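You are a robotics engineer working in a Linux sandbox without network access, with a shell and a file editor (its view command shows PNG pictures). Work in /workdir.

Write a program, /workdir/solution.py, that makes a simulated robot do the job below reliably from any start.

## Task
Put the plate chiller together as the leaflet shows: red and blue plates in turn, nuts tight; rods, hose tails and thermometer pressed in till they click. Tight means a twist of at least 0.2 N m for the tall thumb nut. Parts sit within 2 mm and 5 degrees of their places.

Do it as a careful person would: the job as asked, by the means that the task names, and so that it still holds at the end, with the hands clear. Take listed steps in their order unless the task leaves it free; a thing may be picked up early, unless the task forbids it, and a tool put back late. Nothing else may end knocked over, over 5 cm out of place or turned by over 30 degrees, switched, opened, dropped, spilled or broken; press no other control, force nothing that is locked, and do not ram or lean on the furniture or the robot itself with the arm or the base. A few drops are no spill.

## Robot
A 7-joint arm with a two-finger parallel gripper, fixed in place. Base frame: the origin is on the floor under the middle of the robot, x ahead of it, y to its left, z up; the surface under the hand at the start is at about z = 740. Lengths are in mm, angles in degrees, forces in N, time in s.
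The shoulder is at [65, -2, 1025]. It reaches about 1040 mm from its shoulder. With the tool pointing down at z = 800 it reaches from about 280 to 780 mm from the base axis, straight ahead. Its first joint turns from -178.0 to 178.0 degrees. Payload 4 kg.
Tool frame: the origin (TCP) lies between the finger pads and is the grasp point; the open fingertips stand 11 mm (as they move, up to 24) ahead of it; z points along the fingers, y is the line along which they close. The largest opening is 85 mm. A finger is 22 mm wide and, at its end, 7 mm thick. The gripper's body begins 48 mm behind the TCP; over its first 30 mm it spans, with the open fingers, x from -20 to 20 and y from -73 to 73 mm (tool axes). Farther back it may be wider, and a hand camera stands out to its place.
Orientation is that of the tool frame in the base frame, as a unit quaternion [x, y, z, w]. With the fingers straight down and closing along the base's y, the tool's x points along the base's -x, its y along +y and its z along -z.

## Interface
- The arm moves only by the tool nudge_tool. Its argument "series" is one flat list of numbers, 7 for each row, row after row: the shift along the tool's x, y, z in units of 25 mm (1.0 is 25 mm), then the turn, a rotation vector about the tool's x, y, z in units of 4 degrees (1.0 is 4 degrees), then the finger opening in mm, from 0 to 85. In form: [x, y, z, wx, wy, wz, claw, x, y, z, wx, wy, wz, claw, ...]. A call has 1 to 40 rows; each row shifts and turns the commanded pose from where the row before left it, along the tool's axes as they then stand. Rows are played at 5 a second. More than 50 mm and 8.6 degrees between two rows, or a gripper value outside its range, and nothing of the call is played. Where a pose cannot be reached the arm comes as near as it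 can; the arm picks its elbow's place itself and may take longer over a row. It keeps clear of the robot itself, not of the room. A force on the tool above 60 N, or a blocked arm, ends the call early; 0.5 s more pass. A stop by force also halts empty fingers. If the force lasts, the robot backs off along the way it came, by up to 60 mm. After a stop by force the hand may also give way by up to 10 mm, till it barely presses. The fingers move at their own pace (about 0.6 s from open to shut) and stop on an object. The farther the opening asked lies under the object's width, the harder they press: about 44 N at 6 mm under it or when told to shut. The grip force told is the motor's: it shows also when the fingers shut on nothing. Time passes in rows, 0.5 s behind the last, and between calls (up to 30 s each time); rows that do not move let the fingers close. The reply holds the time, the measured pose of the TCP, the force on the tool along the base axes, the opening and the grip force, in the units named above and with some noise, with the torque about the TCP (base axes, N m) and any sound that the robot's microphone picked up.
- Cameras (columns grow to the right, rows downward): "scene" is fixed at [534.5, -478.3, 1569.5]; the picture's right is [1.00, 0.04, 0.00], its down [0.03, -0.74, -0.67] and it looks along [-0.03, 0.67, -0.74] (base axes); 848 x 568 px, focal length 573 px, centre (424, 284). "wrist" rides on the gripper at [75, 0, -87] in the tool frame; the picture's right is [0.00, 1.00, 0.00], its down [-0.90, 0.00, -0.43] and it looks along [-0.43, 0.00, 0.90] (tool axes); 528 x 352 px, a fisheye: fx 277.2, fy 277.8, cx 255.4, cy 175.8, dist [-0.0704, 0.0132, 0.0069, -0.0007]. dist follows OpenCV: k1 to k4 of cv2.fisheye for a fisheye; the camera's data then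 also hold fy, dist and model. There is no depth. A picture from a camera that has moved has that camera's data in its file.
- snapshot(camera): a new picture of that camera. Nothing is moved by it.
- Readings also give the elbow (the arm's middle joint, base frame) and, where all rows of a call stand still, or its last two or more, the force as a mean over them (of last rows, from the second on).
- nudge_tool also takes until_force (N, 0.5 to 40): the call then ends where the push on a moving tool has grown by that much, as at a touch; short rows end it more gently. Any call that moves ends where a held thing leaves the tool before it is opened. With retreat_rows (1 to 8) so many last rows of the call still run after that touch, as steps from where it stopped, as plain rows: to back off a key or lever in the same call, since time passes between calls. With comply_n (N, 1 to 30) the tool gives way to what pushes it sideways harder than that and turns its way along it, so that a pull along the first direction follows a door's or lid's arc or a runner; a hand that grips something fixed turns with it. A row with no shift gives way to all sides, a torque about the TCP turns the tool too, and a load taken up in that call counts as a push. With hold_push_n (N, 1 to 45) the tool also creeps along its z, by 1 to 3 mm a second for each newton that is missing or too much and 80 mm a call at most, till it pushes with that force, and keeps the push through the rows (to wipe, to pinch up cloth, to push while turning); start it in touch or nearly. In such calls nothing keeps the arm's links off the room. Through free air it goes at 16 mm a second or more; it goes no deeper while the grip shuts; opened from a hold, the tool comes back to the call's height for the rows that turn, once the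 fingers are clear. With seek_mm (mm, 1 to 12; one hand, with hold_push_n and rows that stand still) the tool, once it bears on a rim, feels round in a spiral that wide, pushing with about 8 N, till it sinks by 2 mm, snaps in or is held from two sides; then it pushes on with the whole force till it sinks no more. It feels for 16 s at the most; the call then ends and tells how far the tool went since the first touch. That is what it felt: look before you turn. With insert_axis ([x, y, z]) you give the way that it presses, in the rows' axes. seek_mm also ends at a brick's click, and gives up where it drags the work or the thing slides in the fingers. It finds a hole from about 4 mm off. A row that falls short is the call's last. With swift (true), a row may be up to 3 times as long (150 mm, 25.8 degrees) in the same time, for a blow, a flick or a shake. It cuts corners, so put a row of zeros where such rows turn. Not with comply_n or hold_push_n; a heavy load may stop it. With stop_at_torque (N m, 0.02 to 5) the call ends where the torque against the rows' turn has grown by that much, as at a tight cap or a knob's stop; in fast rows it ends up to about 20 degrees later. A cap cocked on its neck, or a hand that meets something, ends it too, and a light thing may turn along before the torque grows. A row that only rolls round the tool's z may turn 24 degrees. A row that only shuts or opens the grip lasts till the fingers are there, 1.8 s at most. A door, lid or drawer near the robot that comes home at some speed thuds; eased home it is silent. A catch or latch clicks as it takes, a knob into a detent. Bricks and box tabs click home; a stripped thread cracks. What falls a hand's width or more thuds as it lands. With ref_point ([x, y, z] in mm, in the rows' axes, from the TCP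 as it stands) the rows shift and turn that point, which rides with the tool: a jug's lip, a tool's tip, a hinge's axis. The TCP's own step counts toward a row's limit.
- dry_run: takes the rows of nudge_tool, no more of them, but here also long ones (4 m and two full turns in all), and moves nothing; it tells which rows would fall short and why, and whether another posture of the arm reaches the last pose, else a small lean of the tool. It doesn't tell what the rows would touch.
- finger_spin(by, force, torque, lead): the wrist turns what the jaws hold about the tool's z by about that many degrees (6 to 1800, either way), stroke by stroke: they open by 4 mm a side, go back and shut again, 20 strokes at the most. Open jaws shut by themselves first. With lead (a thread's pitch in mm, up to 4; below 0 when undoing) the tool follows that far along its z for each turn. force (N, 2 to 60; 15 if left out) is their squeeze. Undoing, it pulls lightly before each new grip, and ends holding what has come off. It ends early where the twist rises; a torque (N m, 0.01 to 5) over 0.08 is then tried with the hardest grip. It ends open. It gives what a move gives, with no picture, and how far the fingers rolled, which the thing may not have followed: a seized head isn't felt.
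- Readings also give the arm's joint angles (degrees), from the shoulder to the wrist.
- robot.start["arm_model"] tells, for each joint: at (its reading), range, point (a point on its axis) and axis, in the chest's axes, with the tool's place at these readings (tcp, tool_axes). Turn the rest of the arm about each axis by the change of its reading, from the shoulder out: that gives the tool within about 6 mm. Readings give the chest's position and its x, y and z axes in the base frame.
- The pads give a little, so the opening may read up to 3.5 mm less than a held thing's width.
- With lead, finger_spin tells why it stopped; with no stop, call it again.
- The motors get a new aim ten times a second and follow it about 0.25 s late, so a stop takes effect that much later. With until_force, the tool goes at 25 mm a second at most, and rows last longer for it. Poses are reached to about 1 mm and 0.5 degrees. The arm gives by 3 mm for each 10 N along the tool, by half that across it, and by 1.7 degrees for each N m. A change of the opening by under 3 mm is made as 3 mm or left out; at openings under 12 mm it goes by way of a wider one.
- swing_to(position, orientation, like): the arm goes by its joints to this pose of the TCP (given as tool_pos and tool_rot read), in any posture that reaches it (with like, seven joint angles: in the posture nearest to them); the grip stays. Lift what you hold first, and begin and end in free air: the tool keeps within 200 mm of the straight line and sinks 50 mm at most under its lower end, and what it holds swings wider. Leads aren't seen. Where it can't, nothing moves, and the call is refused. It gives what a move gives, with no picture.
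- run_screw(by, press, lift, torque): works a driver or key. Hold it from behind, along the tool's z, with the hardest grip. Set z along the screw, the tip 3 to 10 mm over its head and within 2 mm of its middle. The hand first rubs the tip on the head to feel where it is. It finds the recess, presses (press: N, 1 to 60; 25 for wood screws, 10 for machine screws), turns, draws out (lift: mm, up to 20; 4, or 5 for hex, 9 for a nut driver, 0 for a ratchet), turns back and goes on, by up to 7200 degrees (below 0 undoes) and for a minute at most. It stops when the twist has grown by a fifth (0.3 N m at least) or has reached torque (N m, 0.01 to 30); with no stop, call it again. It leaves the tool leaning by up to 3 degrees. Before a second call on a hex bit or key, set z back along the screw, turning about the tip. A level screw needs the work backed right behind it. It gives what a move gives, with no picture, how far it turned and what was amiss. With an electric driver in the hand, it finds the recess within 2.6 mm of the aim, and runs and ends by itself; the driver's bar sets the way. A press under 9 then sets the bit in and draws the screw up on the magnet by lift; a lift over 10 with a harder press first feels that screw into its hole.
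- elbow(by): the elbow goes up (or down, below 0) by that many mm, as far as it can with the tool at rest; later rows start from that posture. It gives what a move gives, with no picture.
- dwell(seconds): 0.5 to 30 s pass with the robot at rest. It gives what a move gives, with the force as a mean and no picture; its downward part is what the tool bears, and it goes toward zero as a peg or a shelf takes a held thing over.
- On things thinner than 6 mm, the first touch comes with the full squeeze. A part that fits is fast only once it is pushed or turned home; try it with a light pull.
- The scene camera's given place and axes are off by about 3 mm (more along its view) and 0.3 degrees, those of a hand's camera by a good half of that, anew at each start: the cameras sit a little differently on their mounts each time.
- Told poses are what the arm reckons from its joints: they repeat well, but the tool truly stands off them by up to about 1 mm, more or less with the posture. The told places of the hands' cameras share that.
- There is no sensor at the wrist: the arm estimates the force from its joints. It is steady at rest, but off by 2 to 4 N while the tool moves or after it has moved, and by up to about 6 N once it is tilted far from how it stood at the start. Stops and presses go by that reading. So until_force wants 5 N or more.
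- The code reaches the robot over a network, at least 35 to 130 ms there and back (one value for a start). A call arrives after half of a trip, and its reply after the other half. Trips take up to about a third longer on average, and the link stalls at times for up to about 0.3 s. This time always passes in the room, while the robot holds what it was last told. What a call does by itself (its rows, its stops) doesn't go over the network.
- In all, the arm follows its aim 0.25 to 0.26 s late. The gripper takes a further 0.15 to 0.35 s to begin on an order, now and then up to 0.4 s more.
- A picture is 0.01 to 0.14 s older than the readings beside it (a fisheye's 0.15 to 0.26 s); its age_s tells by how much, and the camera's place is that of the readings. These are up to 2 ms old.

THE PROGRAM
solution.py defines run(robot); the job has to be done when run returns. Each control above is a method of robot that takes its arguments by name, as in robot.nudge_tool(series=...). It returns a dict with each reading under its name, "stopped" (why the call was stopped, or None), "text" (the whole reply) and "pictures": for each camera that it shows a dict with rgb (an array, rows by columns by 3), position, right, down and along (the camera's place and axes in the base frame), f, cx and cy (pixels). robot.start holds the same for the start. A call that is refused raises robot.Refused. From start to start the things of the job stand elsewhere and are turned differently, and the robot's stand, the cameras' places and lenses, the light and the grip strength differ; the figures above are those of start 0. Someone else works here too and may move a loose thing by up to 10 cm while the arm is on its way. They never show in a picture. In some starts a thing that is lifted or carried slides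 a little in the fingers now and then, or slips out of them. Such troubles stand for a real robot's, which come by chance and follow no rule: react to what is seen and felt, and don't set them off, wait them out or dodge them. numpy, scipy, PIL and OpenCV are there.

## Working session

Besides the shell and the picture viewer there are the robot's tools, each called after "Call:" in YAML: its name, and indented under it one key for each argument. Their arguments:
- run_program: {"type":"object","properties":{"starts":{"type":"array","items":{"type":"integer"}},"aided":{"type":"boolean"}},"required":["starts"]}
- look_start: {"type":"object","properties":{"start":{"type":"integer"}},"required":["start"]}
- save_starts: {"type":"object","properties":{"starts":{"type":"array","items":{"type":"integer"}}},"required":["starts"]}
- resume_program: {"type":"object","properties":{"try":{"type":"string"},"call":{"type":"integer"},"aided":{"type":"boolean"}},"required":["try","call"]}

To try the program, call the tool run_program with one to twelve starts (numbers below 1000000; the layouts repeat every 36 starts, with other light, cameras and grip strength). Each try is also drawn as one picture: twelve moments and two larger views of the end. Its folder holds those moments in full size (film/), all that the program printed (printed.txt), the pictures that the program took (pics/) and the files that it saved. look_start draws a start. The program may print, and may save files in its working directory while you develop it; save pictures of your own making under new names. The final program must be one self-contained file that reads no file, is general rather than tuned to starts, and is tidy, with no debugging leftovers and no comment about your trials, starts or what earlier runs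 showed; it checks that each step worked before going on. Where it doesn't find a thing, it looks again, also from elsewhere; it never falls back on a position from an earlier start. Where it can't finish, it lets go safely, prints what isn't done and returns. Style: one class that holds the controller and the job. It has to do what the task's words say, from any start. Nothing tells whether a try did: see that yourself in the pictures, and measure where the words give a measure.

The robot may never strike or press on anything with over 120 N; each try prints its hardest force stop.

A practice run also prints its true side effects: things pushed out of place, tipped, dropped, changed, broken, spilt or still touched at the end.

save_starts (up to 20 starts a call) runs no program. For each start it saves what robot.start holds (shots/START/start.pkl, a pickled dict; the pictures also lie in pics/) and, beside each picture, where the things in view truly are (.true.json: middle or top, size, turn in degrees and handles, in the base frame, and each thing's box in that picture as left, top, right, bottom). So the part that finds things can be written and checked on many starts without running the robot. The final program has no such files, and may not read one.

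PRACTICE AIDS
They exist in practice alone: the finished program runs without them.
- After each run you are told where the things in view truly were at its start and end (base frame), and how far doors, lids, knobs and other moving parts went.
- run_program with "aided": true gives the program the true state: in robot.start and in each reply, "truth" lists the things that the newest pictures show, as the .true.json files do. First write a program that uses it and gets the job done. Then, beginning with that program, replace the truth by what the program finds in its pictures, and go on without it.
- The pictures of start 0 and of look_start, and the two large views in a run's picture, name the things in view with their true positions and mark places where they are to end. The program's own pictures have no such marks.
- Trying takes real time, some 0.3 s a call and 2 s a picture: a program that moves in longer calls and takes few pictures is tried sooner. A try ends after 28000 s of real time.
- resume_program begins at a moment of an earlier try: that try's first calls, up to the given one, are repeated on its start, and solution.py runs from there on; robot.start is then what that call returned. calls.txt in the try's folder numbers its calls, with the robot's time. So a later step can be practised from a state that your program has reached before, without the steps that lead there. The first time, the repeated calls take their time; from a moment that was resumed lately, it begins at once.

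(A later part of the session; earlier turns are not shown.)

View /workdir/runs/015_start3/film.png

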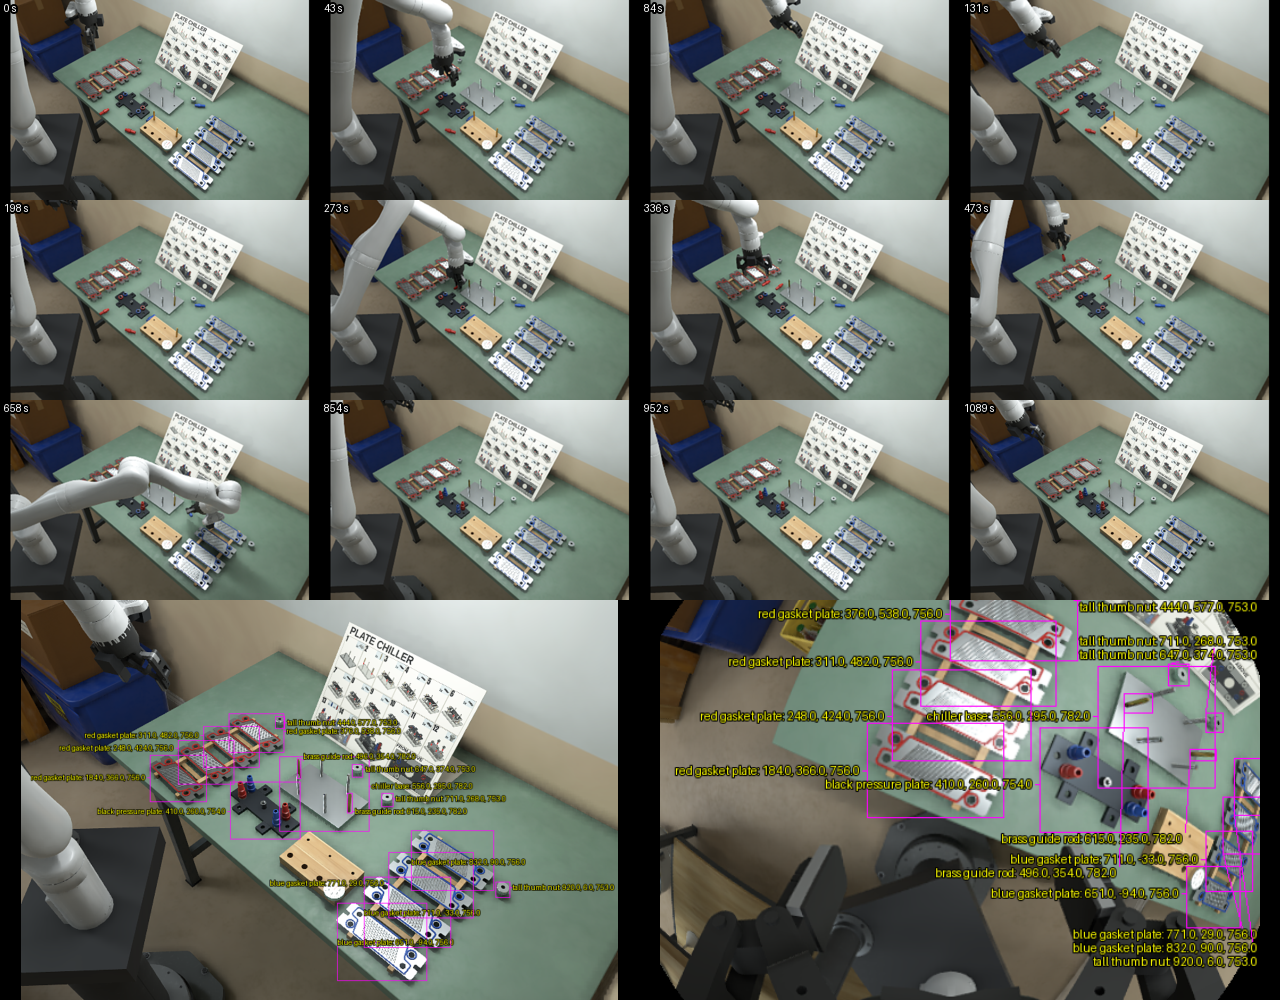

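```bash
cd /workdir; ls; ls runs | tail -30; wc -l dev/src/*; cat dev/src/10_head.py dev/src/20_init.py
```

```text
dev
geo.py
mont.py
pics
rect.py
runs
shots
solution.py
start0
v
012_start2
012_start21
012_start23
012_start29
012_start31
012_start4
012_start5
012_start9
013_start0
013_start1
013_start2
013_start21
013_start31
013_start9
014_start0
014_start13
014_start2
014_start21
015_start12
015_start14
015_start16
015_start17
015_start18
015_start19
015_start22
015_start24
015_start3
015_start6
015_start7
015_start8
  307 dev/src/10_head.py
  204 dev/src/20_init.py
  205 dev/src/30_see.py
  208 dev/src/40_look.py
  222 dev/src/50_grip.py
  251 dev/src/60_job.py
 1397 total
"""Puts the plate chiller together: rods, gasket plates, pressure plate, nuts, hose tails, thermometer."""
from functools import lru_cache
from itertools import product
from types import SimpleNamespace

import cv2
import numpy as np
from scipy.ndimage import map_coordinates
from scipy.spatial.transform import Rotation

TABLE = 740.0
UP = np.array([0.0, 0.0, 1.0])
UPPER_ARM, FOREARM, WRIST_TO_TCP = 420.8, 314.4, 309.5
SHORTEST_SPAN, LONGEST_SPAN = 250.0, 726.0
CARRY_HEIGHT = 838.0
CAMERA_AT = np.array([75.0, 0.0, -88.0])

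# The kit, in each part's own frame: mm, z up from its lower end. "cover" is the pressure plate.
ROD_HOLES = [(-84, 0), (84, 0)]
STUDS = [(-44, -42), (44, 42), (-44, 42), (44, -42)]
SOCKETS = {'red': [(-64, -14.5), (64, 14.5)], 'blue': [(-64, 14.5), (64, -14.5)]}
BLOCK_HOLES = {'rod': [(-66, 28.5, 14), (66, 28.5, 14)], 'thermometer': [(0, 28.5, 8)]}
RACK_PITCH, RACK_TOP = 86.0, TABLE + 14
KIT = [('cover', None, 1), ('base', None, 1), ('block', None, 1), ('plate', 'red', 4), ('plate', 'blue', 4), ('rod', None, 2),
       ('tail', 'red', 2), ('tail', 'blue', 2), ('thermometer', None, 1), ('nut', None, 4)]
PLATE_PITCH = 4.2
GASKET = [(-44, 26.2), (72, 26.2), (75.5, 23), (75.5, 7), (72, 3.8), (59, 2.5), (56.5, -1), (49, -23), (44, -26.2)]

# Boxes: x, y, half length, half width, bottom, top.
BOXES = {
    'base': [(0, 0, 100, 56, 0, 15)],
    'block': [(0, 0, 80, 47.5, 0, 25.5)],
    'plate': [(0, 0, 91, 28, 0, 2.3), (0, 0, 76.5, 27.5, 2.3, 4.2)],
    'cover': [(0, 0, 97, 28, 0, 10), (-44, 0, 13, 55, 0, 10), (44, 0, 13, 55, 0, 10)],
    'rack': [(x, 0, 6, 170, 0, 14) for x in (-49, 49)] + [(0, y, 43, 6, 0, 10) for y in (-86, 0, 86)],
    'leaflet': [(0, 1.5, 213, 1.5, 0, 302)],
}
# Round pieces: x, y, bottom, top, radius.
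ROUNDS = {
    'base': [(x, y, 15, 83, 4) for x, y in STUDS],
    'cover': [(x, y, 10, 25, 10.5) for x, y in SOCKETS['red'] + SOCKETS['blue']] + [(0, 0, 10, 28, 7)],
    'rod': [(0, 0, 0, 11.5, 3), (0, 0, 11.5, 63, 4), (0, 0, 63, 75, 2.8)],
    'nut': [(0, 0, 0, 12, 8), (0, 0, 12, 27, 12.8)],
    'tail': [(0, 0, 0, 12, 6.2), (0, 0, 12, 28, 9), (0, 0, 28, 51, 6.5)],
    'thermometer': [(0, 0, 0, 17.5, 2.25), (0, 0, 17.5, 29.5, 22)],
}
# Holes and painted circles: x, y, z, radius, the shade that is stronger inside.
CIRCLES = {
    'base': [(x, y, 15, 3.2, 'dark') for x, y in ROD_HOLES],
    'block': [(x, -29.5, 25.5, 6.65, 'dark') for x in (-66, -22, 22, 66)],
    'cover': ([(x, y, 24, 6.6, 'dark') for x, y in SOCKETS['red'] + SOCKETS['blue']] + [(0, 0, 28, 7, 'any')]
              + [(x, y, 10, 4.9, 'any') for x, y in STUDS + ROD_HOLES]),
    'nut': [(0, 0, 27, 4.2, 'dark'), (0, 0, 0, 4.2, 'dark')],
    'thermometer': [(0, 0, 29.5, 22, 'light')],
}
# How a part can lie: the tilt of its z, and the place along z that shows best from above.
RESTS = {
    'base': [(0, 15)], 'block': [(0, 25)], 'cover': [(0, 8)], 'plate': [(0, 3)], 'rod': [(90, 37)],
    'nut': [(0, 27), (73, 16), (180, 9)], 'tail': [(90, 25), (0, 25), (180, 25)], 'thermometer': [(43.6, 28), (180, 17)],
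}
# Least score of the shape seen from above, and least share of its lines, for a part to count as seen.
LEAST_SCORE = {'base': 0.4, 'block': 0.4, 'cover': 0.45, 'plate': 0.2, 'rod': 0.2, 'nut': 0.3, 'tail': 0.5, 'thermometer': 0.3}
LEAST_MATCH = {'base': 0.35, 'block': 0.3, 'cover': 0.35, 'plate': 0.33, 'rod': 0.25, 'nut': 0.33, 'tail': 0.33,
               'thermometer': 0.33}
# Gripped along its z: the width there, the deepest and the shallowest place for the fingertips, the most slant.
END_GRIPS = {'rod': (8, 39, 51, 0), 'plate': (56, -11.5, 2.5, 0), 'cover': (14, 11.5, 17.5, 16), 'nut': (25.5, 3, 17, 16),
             'tail': (13, 29, 37, 0), 'thermometer': (44, 10, 22, 16)}
# Gripped from aside: the width and the place along z, the best first.
SIDE_GRIPS = {'rod': [(8, 42), (8, 25)], 'nut': [(25.5, 19)], 'tail': [(18, 21), (13, 42), (12.4, 0)],
              'thermometer': [(44, 23.5)]}
# Tilts at which a part may be set down to be gripped anew, the most helpful first.
SET_DOWN_TILTS = {'rod': (0, 90), 'nut': (0, 75, 85), 'tail': (0, 90), 'thermometer': (43.6,)}
# How far a held part may be from where it is thought: along and about x, y and z.
HOLD_DOUBT = {'rod': (0.2, 0.2, 2, 0, 0, 0), 'plate': (1, 1, 3, 1.5, 1.5, 0.5), 'cover': (1, 1, 3, 1, 1, 1.5),
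              'nut': (0.3, 0.3, 2, 0, 0, 0), 'tail': (0.3, 0.3, 2, 0, 0, 0), 'thermometer': (2, 2, 3, 1, 1, 0)}
NAMES = {'rod': 'guide rod', 'plate': 'gasket plate', 'cover': 'pressure plate', 'nut': 'thumb nut', 'tail': 'hose tail'}
SHADES = {'base': 'grey', 'block': 'wood', 'cover': 'grey', 'rod': 'wood', 'nut': 'grey', 'thermometer': 'grey'}


def turn(vector):
    """Rotation matrix of a rotation vector in degrees."""
    return cv2.Rodrigues(np.radians(np.asarray(vector, float)))[0]


def turn_vector(matrix):
    """Rotation vector, in degrees, of a rotation matrix."""
    return np.degrees(Rotation.from_matrix(matrix).as_rotvec())


def yawed(angle):
    return turn([0, 0, angle])


def heading(vector):
    return np.degrees(np.arctan2(vector[1], vector[0]))


def wrap(angle, period=360.0):
    return (angle + period / 2) % period - period / 2


def unit(vector):
    return vector / (np.linalg.norm(vector, axis=-1, keepdims=True) + 1e-9)


def angle_between(a, b):
    return np.degrees(np.arccos(np.clip(unit(a) @ unit(b), -1, 1)))


def level_distance(a, b):
    return np.hypot(a[0] - b[0], a[1] - b[1])


def facing(yaw, tilt=0.0):
    """Tool axes: fingers down, camera side towards yaw, fingers leaning that way by tilt."""
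    return yawed(yaw) @ np.diag([1.0, -1.0, -1.0]) @ turn([0, tilt, 0])


def fingertip(opening):
    """How far the fingertips stand ahead of the TCP."""
    return np.sqrt(57.15 ** 2 - (opening / 2 - 5.5) ** 2) - 32.85


def thing(kind, pos, axes, colour=None):
    return SimpleNamespace(kind=kind, pos=np.array(pos, float), axes=axes, colour=colour, fixed=False, seen=True,
                           match=0.0, score=0.0)


def point_of(part, *local):
    return part.pos + part.axes @ np.array(local, float)


def name_of(kind, colour=None):
    return ' '.join(filter(None, [colour, NAMES.get(kind, kind)]))


def box_points(low, high, spacing):
    """Points on the faces of a box."""
    grid = np.array(list(product(*(np.linspace(a, b, 2 + int(abs(b - a) / spacing)) for a, b in zip(low, high)))))
    return grid[((grid == grid.min(0)) | (grid == grid.max(0))).any(1)]


def circle_points(x, y, z, radius, count):
    angle = np.linspace(0, 2 * np.pi, count, endpoint=False)
    return np.stack([x + radius * np.cos(angle), y + radius * np.sin(angle), np.full(count, float(z))], 1)


@lru_cache(None)
def pieces(kind):
    """Surface points of each convex piece of a part."""
    boxes = [box_points((x - a, y - b, low), (x + a, y + b, high), 12) for x, y, a, b, low, high in BOXES.get(kind, [])]
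    return boxes + [np.concatenate([circle_points(x, y, z, r, 16) for z in np.linspace(low, high, 4)])
                    for x, y, low, high, r in ROUNDS.get(kind, [])]


def surface(part):
    return np.concatenate(pieces(part.kind)) @ part.axes.T + part.pos


def middle(kind):
    points = np.concatenate(pieces(kind))
    return (points.min(0) + points.max(0)) / 2


def centre(part):
    return point_of(part, *middle(part.kind))


def resting(kind, place, axes, support, colour=None, anchor=None):
    """A part with its middle (or the anchor on its z) over the place and its lowest point on the support's height."""
    part = thing(kind, np.r_[place[:2], 0] - axes @ (middle(kind) if anchor is None else anchor * UP), axes, colour)
    part.pos[2] += support - surface(part)[:, 2].min()
    return part


def gap(points, part):
    """Distance of each point from the part, below zero inside it."""
    x, y, z = np.moveaxis((points - part.pos) @ part.axes, -1, 0)
    result = np.full(x.shape, np.inf)
    for cx, cy, a, b, low, high in BOXES.get(part.kind, []):
        result = np.minimum(result, np.maximum.reduce([abs(x - cx) - a, abs(y - cy) - b, low - z, z - high]))
    for cx, cy, low, high, r in ROUNDS.get(part.kind, []):
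        result = np.minimum(result, np.maximum.reduce([np.hypot(x - cx, y - cy) - r, low - z, z - high]))
    return result


@lru_cache(None)
def hand_pieces(opening):
    """Surface points of fingers, links, body, camera and wrist in the tool frame."""
    side, tip = opening / 2, fingertip(opening)
    links = [(11, 3.6, (side + 3.6, tip - 3.6), (side + 3.6, tip - 34)),
             (13.5, 6.5, (side + 9, tip - 40), (side + 25.5, tip - 51)),
             (19.5, 6, (side + 7.5, tip - 44.5), (13.2, -77.5)),
             (12, 6, (side + 25.5, tip - 51), (60, -65 - 0.28 * opening))]
    result = []
    for (width, radius, start, end), sign in product(links, (-1, 1)):
        span = np.subtract(end, start)
        bar = box_points((-width, -radius, -radius), (width, np.linalg.norm(span) + radius, radius), 7)
        result.append((bar @ turn([heading(span), 0, 0]).T + [0, *start]) * [1, sign, 1])
    body = [((-30, -38, -80), (30, 38, -63)), ((-38, -40, -150), (38, 40, -80)), ((-56, -20, -122), (-38, 20, -80)),
            ((-45, -45, -320), (70, 45, -150))]
    camera = box_points((-30, -17, -32), (15, 17, 0), 15) @ turn([0, -25.5, 0]).T + CAMERA_AT
    return result + [box_points(low, high, 18) for low, high in body] + [camera]


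def hand_points(pos, axes, opening):
    return np.concatenate(hand_pieces(round(opening))) @ axes.T + pos


def camera_pose(view, mount):
    """The camera's place and axes: as told, put right by how it really sits on its mount."""
    return view.eye + view.lens @ mount[:3], view.lens @ turn(mount[3:])


def project(view, mount, points):
    """Pixel (column, row) of each point in a picture of the wrist's fisheye."""
    eye, axes = camera_pose(view, mount)
    x, y, z = np.moveaxis((points - eye) @ axes, -1, 0)
    radius = np.hypot(x, y) + 1e-9
    angle = np.arctan2(radius, z)
    bent = angle * np.polyval([*view.dist[::-1], 1], np.minimum(angle, 1.2) ** 2) / radius
    return np.stack([view.cx + view.fx * bent * x, view.cy + view.fy * bent * y], -1)


def sample(image, pixels, outside=0.0):
    return map_coordinates(image, [pixels[..., 1], pixels[..., 0]], order=1, cval=outside)


def shades(rgb, table):
    """How much each pixel looks like each material, judged against the table's colour."""
    tone = np.log(cv2.GaussianBlur(rgb.astype(np.float32), (0, 0), 0.7) + 8)
    u, v = tone[..., 0] - tone[..., 1] - table[0], tone[..., 2] - tone[..., 1] - table[1]
    solid = np.clip((np.hypot(u, v) - 0.03) / 0.11, 0, 1)
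    maps = {'red': (u + 1.2 * np.minimum(v - 0.1, 0) - 0.22) / 0.4, 'blue': (v - u - 0.1) / 0.4,
            'wood': np.minimum(-0.02 - v, u - 0.1) / 0.1, 'table': 1 - solid,
            'grey': np.minimum(solid, 2 - np.hypot(u - 0.14, v - 0.13) / 0.09)}
    maps = {name: np.clip(value, 0, 1).astype(np.float32) for name, value in maps.items()}
    light = np.exp(tone.mean(-1) - table[2])
    maps.update(light=light, dark=-light, redness=np.float32(u + np.minimum(v, 0)), blueness=np.float32(v - u),
                u=np.float32(u), v=np.float32(v))
    return maps


def outline(part, eye):
    """The part's lines that face the eye, in its own frame: points, directions, shade and whether it is a cord."""
    eye = (eye - part.pos) @ part.axes
    lines = []

    def straight(a, b, shade='any', cord=False):
        a, b = np.array(a, float), np.array(b, float)
        count = int(np.clip(np.linalg.norm(b - a) / 3, 2, 24))
        lines.append((a + np.outer((np.arange(count) + 0.5) / count, b - a), np.tile(unit(b - a), (count, 1)), shade, cord))

    def ring(x, y, z, radius, shade='any', cord=False):
        points = circle_points(x, y, z, radius, int(np.clip(2.5 * radius, 16, 40)))
        lines.append((points, np.cross(UP, points - [x, y, z]) / radius * np.sign(eye[2] - z), shade, cord))

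    if part.kind == 'plate':
        side = 1 if part.colour == 'red' else -1
        loop = [(turned * x, turned * side * y, 3.5) for turned in (1, -1) for x, y in GASKET]
        for a, b in zip(loop, np.roll(loop, -1, 0)):
            straight(a, b, part.colour + 'ness', True)
        for x in (-1, 1):
            ring(64 * x, -14.5 * x * side, 3.5, 9, part.colour + 'ness', True)
    elif part.kind == 'leaflet':
        corners = [(-213, 0, 200), (-213, 0, 0), (213, 0, 0), (213, 0, 200)]
        for a, b in zip(corners, corners[1:]):
            straight(a, b)
    else:
        for x, y, a, b, low, high in BOXES.get(part.kind, []):
            corners = np.array([(x - a, y - b), (x + a, y - b), (x + a, y + b), (x - a, y + b)], float)
            for start, end in zip(corners, np.roll(corners, -1, 0)):
                near = (eye[:2] - start) @ [end[1] - start[1], start[0] - end[0]] > 0
                z = low if near and part.kind != 'base' else high
                straight((*start, z), (*end, z))
                outer = gap(lines[-1][0] * [1, 1, 0] + (low + high) / 2 * UP, thing(part.kind, 0, np.eye(3))) > -0.1
                lines[-1] = (lines[-1][0][outer], lines[-1][1][outer], 'any', False)
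    for x, y, low, high, radius in ROUNDS.get(part.kind, []) if part.kind != 'cover' else []:
        spread = np.degrees(np.arccos(min(1, radius / level_distance(eye, (x, y)))))
        for side in (-spread, spread):
            flank = [x, y, 0] + yawed(heading(eye - [x, y, 0]) + side) @ [radius, 0, 0]
            straight(flank + low * UP, flank + high * UP)
        if part.kind not in ('base', 'rod'):
            ring(x, y, low, radius)
            ring(x, y, high, radius)
    for circle in CIRCLES.get(part.kind, []):
        ring(*circle)
    return lines


def stencil(part, cell):
    """Weights, seen from above, that score a shade inside the part's footprint against the rim around it."""
    half = int((np.abs(surface(part)[:, :2]).max() + 14) / cell)

    def drawn(points):
        return np.int32(np.round(16 * ((points @ part.axes.T + part.pos)[:, :2] / cell + half)))

    inside = np.zeros((2 * half + 1,) * 2, np.uint8)
    if part.kind == 'plate':
        for points, *_ in outline(part, part.pos + UP):
            cv2.polylines(inside, [drawn(points)], False, 1, max(1, round(4 / cell)), shift=4)
    else:
        for points in pieces(part.kind)[part.kind == 'thermometer':]:
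            cv2.fillConvexPoly(inside, cv2.convexHull(drawn(points)), 1, shift=4)
    away = cv2.distanceTransform(1 - inside, cv2.DIST_L2, 3) * cell
    rim = (away > 2.5) & (away < 10)
    return np.float32(inside / inside.sum() - rim / rim.sum())


class ChillerAssembly:
    """The controller and the job. A step that goes amiss raises RuntimeError and is then tried again."""

    def __init__(self, robot):
        self.robot = robot
        points = robot.start['arm_model']['point']
        self.shoulder = np.array(robot.start['chest position']) + [*points[0][:2], points[1][2]]
        self.mount = np.zeros(6)
        self.table_colour = self.table_outline = self.table_sector = None
        self.parts = []
        self.base = self.block = self.cover = None
        self.held = self.held_at = self.held_axes = None
        self.clicked = False
        self.read(robot.start)
        self.aim, self.aim_axes, self.claw = self.pos, self.axes, 85.0

    # ---- Moving

    def read(self, reply):
        self.reply = reply
        self.pos = np.array(reply['tool_pos'], float)
        self.axes = Rotation.from_quat(reply['tool_rot']).as_matrix()
        self.joints = np.array(reply['joint angles'], float)
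        self.opening = reply['opening']
        self.stopped = reply.get('stopped')
        self.clicked |= any(line.startswith('heard') and ('snap' in line or 'click' in line)
                            for line in reply.get('text', '').splitlines())
        if self.held is not None:
            self.held.pos, self.held.axes = self.pos + self.axes @ self.held_at, self.axes @ self.held_axes

    def hold(self, part):
        """Notes how the part sits in the hand."""
        self.held, self.held_at, self.held_axes = part, (part.pos - self.pos) @ self.axes, self.axes.T @ part.axes

    def send(self, rows, **options):
        """Plays the rows; tells whether they ran to their end."""
        before = self.opening
        for first in range(0, len(rows), 40):
            self.read(self.robot.nudge_tool(series=[float(v) for row in rows[first:first + 40] for v in row], **options))
            if self.held is not None and ('left the tool' in (self.stopped or '') or self.opening < before - 4):
                lost, self.held = self.held, None
                lost.seen = False
                self.aim, self.aim_axes = self.pos, self.axes
                raise RuntimeError(f'the {name_of(lost.kind, lost.colour)} slipped out of the fingers')
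            if self.stopped:
                return False
        return True

    def glide(self, poses, step=40.0, **options):
        """Goes through the poses in straight lines; tells whether it got to the last one unstopped."""
        rows, pos, axes = [], self.aim, self.aim_axes
        for next_pos, next_axes in poses:
            shift, twist = next_pos - pos, turn_vector(axes.T @ next_axes)
            count = int(max(1, np.ceil(np.linalg.norm(shift) / step), np.ceil(np.linalg.norm(twist) / 8)))
            rows += [[*(shift @ axes @ turn(twist * i / count)) / count / 25, *twist / count / 4, self.claw]
                     for i in range(count)]
            pos, axes = next_pos, next_axes
        if self.send(rows, **options):
            self.aim, self.aim_axes = pos, axes
            if np.linalg.norm(self.pos - pos) < 4 and np.linalg.norm(turn_vector(self.axes.T @ axes)) < 1.5:
                return True
        elif len(poses) == 1 and 'line' in self.reply['text']:
            way = unit(pos - self.aim)
            self.aim = self.aim + way * ((self.pos - self.aim) @ way)
            return False
        self.aim, self.aim_axes = self.pos, self.axes
        return False

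    def move(self, pos, axes=None, step=30.0):
        """Goes straight to a pose in free air."""
        pose = np.array(pos, float), self.aim_axes if axes is None else axes
        if not self.glide([pose], step) and (self.stopped or not self.glide([pose], step)):
            raise RuntimeError('the hand did not get where it was sent')

    def feel(self, pos, force=7.0, step=5.0):
        """Goes straight towards a place, but no farther than a touch; tells how far it stayed from it."""
        way = unit(pos - self.aim)
        self.glide([(pos, self.aim_axes)], step, until_force=force)
        return (pos - self.pos) @ way

    def press(self, force, rows=8, **options):
        self.send([[0] * 6 + [self.claw]] * rows, hold_push_n=force, **options)
        self.aim, self.aim_axes = self.pos, self.axes

    def roll(self, angle, **options):
        """Turns the tool about its z, clockwise seen from behind; tells whether it got all the way."""
        count = int(np.ceil(abs(angle) / 24))
        ran = self.send([[0, 0, 0, 0, 0, angle / count / 4, self.claw]] * count, **options)
        self.aim_axes = self.aim_axes @ turn([0, 0, angle])
        if options or np.linalg.norm(turn_vector(self.axes.T @ self.aim_axes)) > 4:
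            self.aim, self.aim_axes = self.pos, self.axes
        return ran

    def jaws(self, opening):
        self.held, self.claw = None, float(np.clip(opening, 0, 85))
        self.send([[0] * 6 + [self.claw]] * 2)

    def posture(self, pos, axes):
        """Joint angles that reach the pose with the elbow up and some room to spare, or None."""
        wrist = pos - WRIST_TO_TCP * axes[:, 2] - self.shoulder
        span = np.linalg.norm(wrist)
        if not SHORTEST_SPAN <= span <= LONGEST_SPAN:
            return None
        bend = np.degrees(np.arccos((span ** 2 - UPPER_ARM ** 2 - FOREARM ** 2) / (2 * UPPER_ARM * FOREARM)))
        lean = angle_between(wrist, UP) - np.degrees(np.arccos((span ** 2 + UPPER_ARM ** 2 - FOREARM ** 2)
                                                               / (2 * UPPER_ARM * span)))
        hand = (yawed(heading(wrist)) @ turn([0, lean + bend, 0])).T @ axes
        joints = np.array([heading(wrist), lean, 0, bend, -heading(hand[:, 2]), angle_between(hand[:, 2], UP),
                           heading(hand[2])])
        if abs(joints[4]) > 90 and joints[5] < 35:
            joints[4:] = wrap(joints[4] + 180), -joints[5], wrap(joints[6] + 180)
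        return joints if abs(joints[4]) < 140 and joints[5] < 112 and abs(joints[6]) < 155 else None

    def within_reach(self, pos, axes):
        """The nearest place on the same level that the arm's length allows."""
        wrist = pos - WRIST_TO_TCP * axes[:, 2] - self.shoulder
        out = np.hypot(*wrist[:2])
        nearest, farthest = (np.sqrt(max(span ** 2 - wrist[2] ** 2, 0)) for span in (SHORTEST_SPAN + 1, LONGEST_SPAN - 1))
        return pos + unit(wrist * [1, 1, 0]) * (np.clip(out, nearest, farthest) - out)

    def room(self, pos, axes, opening, load=None, ignore=()):
        """The least gap from the hand, and a load given in the tool frame, to the things; below 0 at the table."""
        points = hand_points(pos, axes, opening)
        if points[:, 2].min() < TABLE + 1.2:
            return -1.0
        if load is not None:
            points = np.r_[points, load @ axes.T + pos]
        least = 100.0
        low = points[points[:, 2] < TABLE + 140]
        for part in self.parts:
            if part is self.held or any(part is other for other in ignore):
                continue
            if part.kind == 'leaflet':
                least = min(least, gap(points, part).min() - 8)
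            elif len(low) and level_distance(part.pos, pos) < (450 if part.kind in BOXES else 280):
                least = min(least, gap(low, part).min())
        return least

    def load(self):
        return None if self.held is None else (surface(self.held) - self.pos) @ self.axes

    def route(self, start, end, height, pull):
        """Poses on an arc round the arm's column at that height, drawn in by pull in the middle."""
        def described(pos, axes):
            wrist = pos - WRIST_TO_TCP * axes[:, 2] - self.shoulder
            own = yawed(-heading(wrist)) @ axes
            lean = unit(np.cross(-UP, own[:, 2])) * angle_between(-UP, own[:, 2])
            return np.array([heading(wrist), np.hypot(*wrist[:2]), max(pos[2], height), *lean,
                             heading(turn(-lean) @ own[:, 0])])

        first, last = described(*start), described(*end)
        change = last - first
        count = int(max(2, np.linalg.norm(end[0] - start[0]) / 30, pull / 10, abs(change[0]) / 4, abs(change[6]) / 10,
                        np.linalg.norm(change[3:6]) / 7))
        poses = []
        for share in np.linspace(0, 1, count + 1):
            azimuth, out, z, *lean, twist = first + share * change
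            axes = yawed(azimuth) @ turn(lean) @ facing(twist)
            pos = self.shoulder + yawed(azimuth) @ [out - pull * np.sin(np.pi * share), 0, 0] + WRIST_TO_TCP * axes[:, 2]
            poses.append((self.within_reach(np.r_[pos[:2], z], axes), axes))
        return poses

    def travel(self, pos, axes, claw=None, floor=CARRY_HEIGHT):
        """Up, round the column and down to a pose, with hand and load over the floor's height and clear of things."""
        if self.joints[1] < -30 or abs(self.joints[2]) > 25:
            self.move(self.within_reach(self.aim + max(0, 900 - self.aim[2]) * UP, self.aim_axes))
            self.swing(self.aim, self.aim_axes, needed=False)
        start, load = (self.aim, self.aim_axes), self.load()
        wide = self.opening if claw is None else max(self.opening, claw)
        body = np.concatenate(hand_pieces(round(wide)) + ([] if load is None else [load]))
        lowest = floor - min((body @ tool.T)[:, 2].min() for tool in (self.aim_axes, axes))
        for rise, pull in sorted(product(range(0, 300, 20), (0, 60, 120)), key=sum):
            poses = self.route(start, (pos, axes), lowest + rise, pull)
            ends = min(self.room(*poses[0], wide, load), self.room(*poses[-1], wide, load))
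            if all(self.room(*pose, wide, load) >= min(14, max(ends - 2, 4)) for pose in poses):
                break
        else:
            raise RuntimeError('there is no free way for the hand')
        if np.linalg.norm(poses[0][0] - self.aim) > 1 and claw is not None and claw != self.claw:
            self.move(*poses.pop(0))
        self.claw = self.claw if claw is None else float(np.clip(claw, 0, 85))
        poses += [(pos, axes)] * 2 if np.linalg.norm(poses[-1][0] - pos) > 1 else []
        if not self.glide(poses):
            if self.stopped:
                raise RuntimeError('the hand met something on its way')
            above = self.within_reach(np.r_[pos[:2], max(pos[2], lowest + rise + 60)], axes)
            self.move(self.within_reach(np.r_[self.aim[:2], max(self.aim[2], above[2])], self.aim_axes))
            self.swing(above, axes)
            self.move(pos, axes)

    def swing(self, pos, axes, needed=True):
        """Goes to a pose by the joints, into the posture with the elbow up."""
        joints = self.posture(pos, axes)
        like = {} if joints is None else {'like': joints.tolist()}
        try:
            self.read(self.robot.swing_to(position=pos.tolist(), orientation=Rotation.from_matrix(axes).as_quat().tolist(),
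                                          **like))
        except self.robot.Refused:
            if needed:
                self.move(pos, axes)
            return
        self.aim, self.aim_axes = (self.pos, self.axes) if self.stopped else (pos, axes)
```

```bash
cd /workdir; cat dev/src/30_see.py
```

```text
    # ---- Seeing

    def develop(self, picture, pos, axes, opening):
        """A wrist picture with its shades and the pixels that the hand leaves free."""
        rgb = picture['rgb']
        tone = np.log(cv2.GaussianBlur(rgb.astype(np.float32), (0, 0), 1.0) + 8).reshape(-1, 3)
        colour = np.stack([tone[:, 0] - tone[:, 1], tone[:, 2] - tone[:, 1], tone[:, 1]], 1)
        green = (colour[:, 0] < -0.08) & (colour[:, 1] < 0) & (colour[:, 1] > -0.25) & (colour[:, 2] > 4)
        if green.mean() > 0.05 or self.table_colour is None:
            self.table_colour = np.median(colour[green], 0)
        view = SimpleNamespace(eye=np.array(picture['position']), fx=picture['f'], fy=picture['fy'], cx=picture['cx'],
                               cy=picture['cy'], dist=list(picture['dist']), shades=shades(rgb, self.table_colour),
                               lens=np.array([picture['right'], picture['down'], picture['along']]).T)
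        rows, columns = np.indices(rgb.shape[:2])
        view.free = np.uint8(np.hypot(columns - view.cx, rows - view.cy) < 0.97 * view.fx)
        self.paint(view, view.free, [points @ axes.T + pos for points in hand_pieces(round(opening))[:9]], 0)
        return view

    def paint(self, view, image, point_sets, value):
        for points in point_sets:
            hull = cv2.convexHull(np.int32(np.round(project(view, self.mount, points))))
            cv2.fillConvexPoly(image, hull, value)

    def free_pixels(self, view, covering):
        free = view.free.copy()
        for part in covering:
            self.paint(view, free, [points @ part.axes.T + part.pos for points in pieces(part.kind)], 0)
        return cv2.erode(free, np.ones((3, 3), np.uint8)).astype(np.float32)

    def overhead(self, views, shade, height, window, cell, covering=()):
        """A shade on a level plane within the window (x, y, x, y), merged over the views."""
        x, y = np.meshgrid(np.arange(window[0], window[2], cell), np.arange(window[1], window[3], cell))
        points = np.stack([x, y, np.full_like(x, height)], -1)
        total, weights = np.zeros(x.shape, np.float32), np.full(x.shape, 1e-9, np.float32)
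        for view in views:
            pixels = np.float32(project(view, self.mount, points))
            ray = camera_pose(view, self.mount)[0] - points
            weight = cv2.remap(self.free_pixels(view, covering), pixels, None, cv2.INTER_LINEAR)
            weight *= (400 * ray[..., 2] / (ray ** 2).sum(-1)) ** 3
            total += weight * cv2.remap(view.shades[shade], pixels, None, cv2.INTER_LINEAR)
            weights += weight
        return total / weights

    def measure_lines(self, part, view, reach, covering):
        """Where the picture shows the part's lines: their points, directions across, places that way, clearness."""
        eye = camera_pose(view, self.mount)[0]
        lines = outline(part, eye)
        local = np.concatenate([line[0] for line in lines])
        index = np.concatenate([np.full(len(line[0]), i) for i, line in enumerate(lines)])
        points = local @ part.axes.T + part.pos
        pixels = project(view, self.mount, points)
        along = project(view, self.mount, points + np.concatenate([line[1] for line in lines]) @ part.axes.T) - pixels
        across = unit(along) @ [[0, 1], [-1, 0]]
        sight = points + unit(eye - points) * np.r_[1.5, 3:90:4][:, None, None]
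        seen = (sample(self.free_pixels(view, covering), pixels) > 0.9) & (gap(sight, part).min(0) > -0.25)
        for other in self.parts:
            if other is not part and other is not self.held and level_distance(other.pos, part.pos) < 130:
                seen &= gap(sight, other).min(0) > -1.0
        steps = np.arange(-reach - 0.5, reach + 0.6, 0.5)
        zoom = max(1.0, 190 / np.linalg.norm(eye - centre(part)))
        probes = pixels[:, None] + zoom * steps[:, None] * across[:, None]
        strength = np.zeros(probes.shape[:2])
        for shade, cord in {line[2:] for line in lines}:
            use = seen & np.isin(index, [i for i, line in enumerate(lines) if line[2:] == (shade, cord)])
            side = across[use, None] * (max(1.5, 2.5 * view.fx / np.linalg.norm(eye - part.pos)) if cord else 1.0)

            def rise(name):
                return sample(view.shades[name], probes[use] - side) - sample(view.shades[name], probes[use] + side)

            if cord:
                image = view.shades[shade]
                strength[use] = (2 * sample(image, probes[use]) - sample(image, probes[use] - side)
                                 - sample(image, probes[use] + side))
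            elif shade == 'any':
                strength[use] = np.sqrt(rise('light') ** 2 + 4 * rise('u') ** 2 + 4 * rise('v') ** 2)
            else:
                strength[use] = rise(shade)
        inner = strength[:, 1:-1]
        peaks = (inner >= strength[:, :-2]) & (inner > strength[:, 2:])
        best = np.argmax(peaks * np.sqrt(np.maximum(inner, 0)) * np.exp(-(steps[1:-1] / reach) ** 2), 1) + 1
        rows = np.arange(len(best))
        before, peak, after = (strength[rows, best + i] for i in (-1, 0, 1))
        offset = steps[best] + 0.25 * np.clip((after - before) / (2 * peak - before - after + 1e-9), -1, 1)
        clear = np.clip(peak / 0.15 - 0.2, 0, 1) * peaks[rows, best - 1]
        return local[seen], across[seen] / zoom, (offset + (pixels * across).sum(1) / zoom)[seen], clear[seen]

    def fit(self, part, views, doubt=(5, 5, 0, 0, 0, 5), reach=(5, 3, 2, 2), covering=(), riders=(), calibrate=False):
        """Shifts and turns the part and its riders, each way within its doubt, till their lines lie on the pictures'."""
        scale = np.r_[doubt, np.array([3, 3, 3, 0.3, 0.3, 0.3]) * calibrate]
        group = [(member, member.pos, member.axes) for member in (part, *riders)]
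        hub, mount, loose = centre(part), self.mount, np.flatnonzero(scale)

        def shifted(points, change):
            return hub + change[:3] * scale[:3] + (points - hub) @ turn(change[3:6] * scale[3:6]).T

        def misses(change):
            lens = mount + change[6:] * scale[6:]
            return np.concatenate([(project(view, lens, shifted(points, change)) * across).sum(1) - found
                                   for view, points, across, found, _ in lines])

        change, part.match = np.zeros(12), 0.0
        for pixels in reach:
            lines = [(view, local @ axes.T + pos, *rest) for view, (member, pos, axes) in product(views, group)
                     for local, *rest in [self.measure_lines(member, view, pixels, covering)]]
            clear = np.concatenate([line[4] for line in lines])
            if len(clear) < 12:
                return 0.0
            miss = misses(change)
            slopes = np.stack([(misses(change + 0.01 * np.eye(12)[i]) - miss) / 0.01 for i in loose], 1)
            step = np.zeros(len(loose))
            for _ in range(5):
                weight = 0.4 * clear / (1 + ((miss + slopes @ step) / (0.3 * pixels)) ** 2) ** 2
                step = -np.linalg.solve(slopes.T * weight @ slopes + np.eye(len(loose)),
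                                        slopes.T * weight @ miss + change[loose])
            change[loose] += step
            self.mount = mount + change[6:] * scale[6:]
            for member, pos, axes in group:
                member.pos, member.axes = shifted(pos, change), turn(change[3:6] * scale[3:6]) @ axes
        part.match = float(np.sum(clear * np.exp(-(misses(change) / 0.9) ** 2)) / (len(clear) + 6))
        return part.match

    def views_of(self, place, views, count=3):
        """The nearest views that show the place."""
        showing = [view for view in views if sample(view.free, project(view, self.mount, place[None]))[0]]
        return sorted(showing, key=lambda view: np.linalg.norm(camera_pose(view, self.mount)[0] - place))[:count]

    def candidates(self, kind, colour, views, window, covering, count, rest, support):
        """Places where the part's shade has its shape: score, place, heading."""
        tilt, anchor = rest
        cell = 3.0 if kind in ('base', 'block', 'cover') else 2.0

        def lying(yaw):
            return resting(kind, np.zeros(2), yawed(yaw) @ turn([0, tilt, 0]), support, colour, anchor)

        image = self.overhead(views, SHADES.get(kind, colour), point_of(lying(0), 0, 0, anchor)[2], window, cell, covering)
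        on_table = np.zeros(image.shape, np.uint8)
        cv2.fillConvexPoly(on_table, np.int32((self.table_outline - window[:2]) / cell), 1)
        best, best_yaw = np.zeros(image.shape, np.float32), np.zeros(image.shape)
        for yaw in range(0, 180, 4) if kind in BOXES else range(0, 360, 20) if tilt % 180 else [0]:
            score = cv2.filter2D(image, -1, stencil(lying(yaw), cell), borderType=cv2.BORDER_CONSTANT)
            best_yaw[score > best] = yaw
            best = np.maximum(best, score)
        best *= cv2.dilate(on_table, np.ones((7, 7), np.uint8))
        for _ in range(count):
            _, score, _, (column, row) = cv2.minMaxLoc(best)
            if score > LEAST_SCORE[kind]:
                yield score, window[:2] + cell * np.array([column, row]), best_yaw[row, column]
            cv2.circle(best, (column, row), int((60 if kind in BOXES else 20) / cell), 0, -1)

    def find(self, kind, colour, views, window, count=1, rests=None, support=TABLE, covering=None):
        """Up to so many parts of a kind in the window that are not known yet, best first."""
        covering = self.parts if covering is None else covering
        found = []
        for tilt, anchor in rests or RESTS[kind]:
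            round_from_above = kind not in BOXES and not tilt % 180
            turns = 1 if round_from_above else {'block': 2, 'rod': 2, 'tail': 2, 'nut': 8, 'thermometer': 12}.get(kind, 1)
            for score, place, yaw in self.candidates(kind, colour, views, window, covering, count + 1, (tilt, anchor), support):
                near = self.views_of(np.r_[place, support + 15], views)
                trials = [resting(kind, place, yawed(yaw + 360 * i / turns) @ turn([0, tilt, 0]), support, colour, anchor)
                          for i in range(turns)]
                for part in trials if near else []:
                    self.fit(part, near, (4, 4, 0, 0, 0, 0 if round_from_above else 10), covering=covering)
                part = max(trials, key=lambda trial: trial.match)
                part.score = score
                if part.match > LEAST_MATCH[kind]:
                    found.append(part)
        result = []
        for part in sorted(found, key=lambda part: -part.score * part.match):
            if all(level_distance(centre(part), centre(other)) > (50 if kind in BOXES else 18) for other in result):
                result.append(part)
        return result[:count]

    def find_table(self, views):
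        reach = np.array([-1000, -1000, 1000, 1000])
        window = np.tile(self.shoulder[:2], 2) + reach
        green = np.uint8(self.overhead(views, 'table', TABLE, window, 5.0) > 0.6)
        green = cv2.morphologyEx(cv2.morphologyEx(green, cv2.MORPH_OPEN, np.ones((3, 3))), cv2.MORPH_CLOSE, np.ones((9, 9)))
        border = max(cv2.findContours(green, cv2.RETR_EXTERNAL, cv2.CHAIN_APPROX_NONE)[0], key=cv2.contourArea)
        self.table_outline = cv2.convexHull(border)[:, 0] * 5.0 + window[:2]

    def table_window(self):
        return np.r_[self.table_outline.min(0) - 30, self.table_outline.max(0) + 30]

    def find_leaflet(self, views):
        """The leaflet, by its lower edge: a long pale strip with the table before it and at both ends."""
        window, cell = self.table_window(), 4.0
        pale = self.overhead(views, 'grey', TABLE + 8, window, cell)
        green = self.overhead(views, 'table', TABLE + 8, window, cell)
        grid = np.stack(np.meshgrid(*[np.arange(-62, 63) * cell] * 2), -1)
        best = (0, None)
        for yaw in range(0, 360, 2):
            x, y = np.moveaxis(grid @ yawed(yaw)[:2, :2], -1, 0)
            strip = (abs(x) < 210) & (y > 2) & (y < 26)
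            front = (abs(x) < 210) & (y < -2) & (y > -18)
            ends = (abs(x) > 216) & (abs(x) < 240) & (abs(y) < 20)
            score = (cv2.filter2D(pale, -1, np.float32(strip / strip.sum()))
                     * cv2.filter2D(green, -1, np.float32(front / front.sum() + 0.5 * ends / ends.sum())))
            _, top, _, spot = cv2.minMaxLoc(score)
            if top > best[0]:
                best = top, thing('leaflet', np.r_[window[:2] + cell * np.array(spot), TABLE], yawed(yaw) @ turn([-28.7, 0, 0]))
        leaflet = best[1]
        leaflet.score = best[0]
        self.fit(leaflet, self.views_of(leaflet.pos, views), (8, 8, 0, 0, 0, 3), (8, 5, 3, 2))
        return leaflet
```

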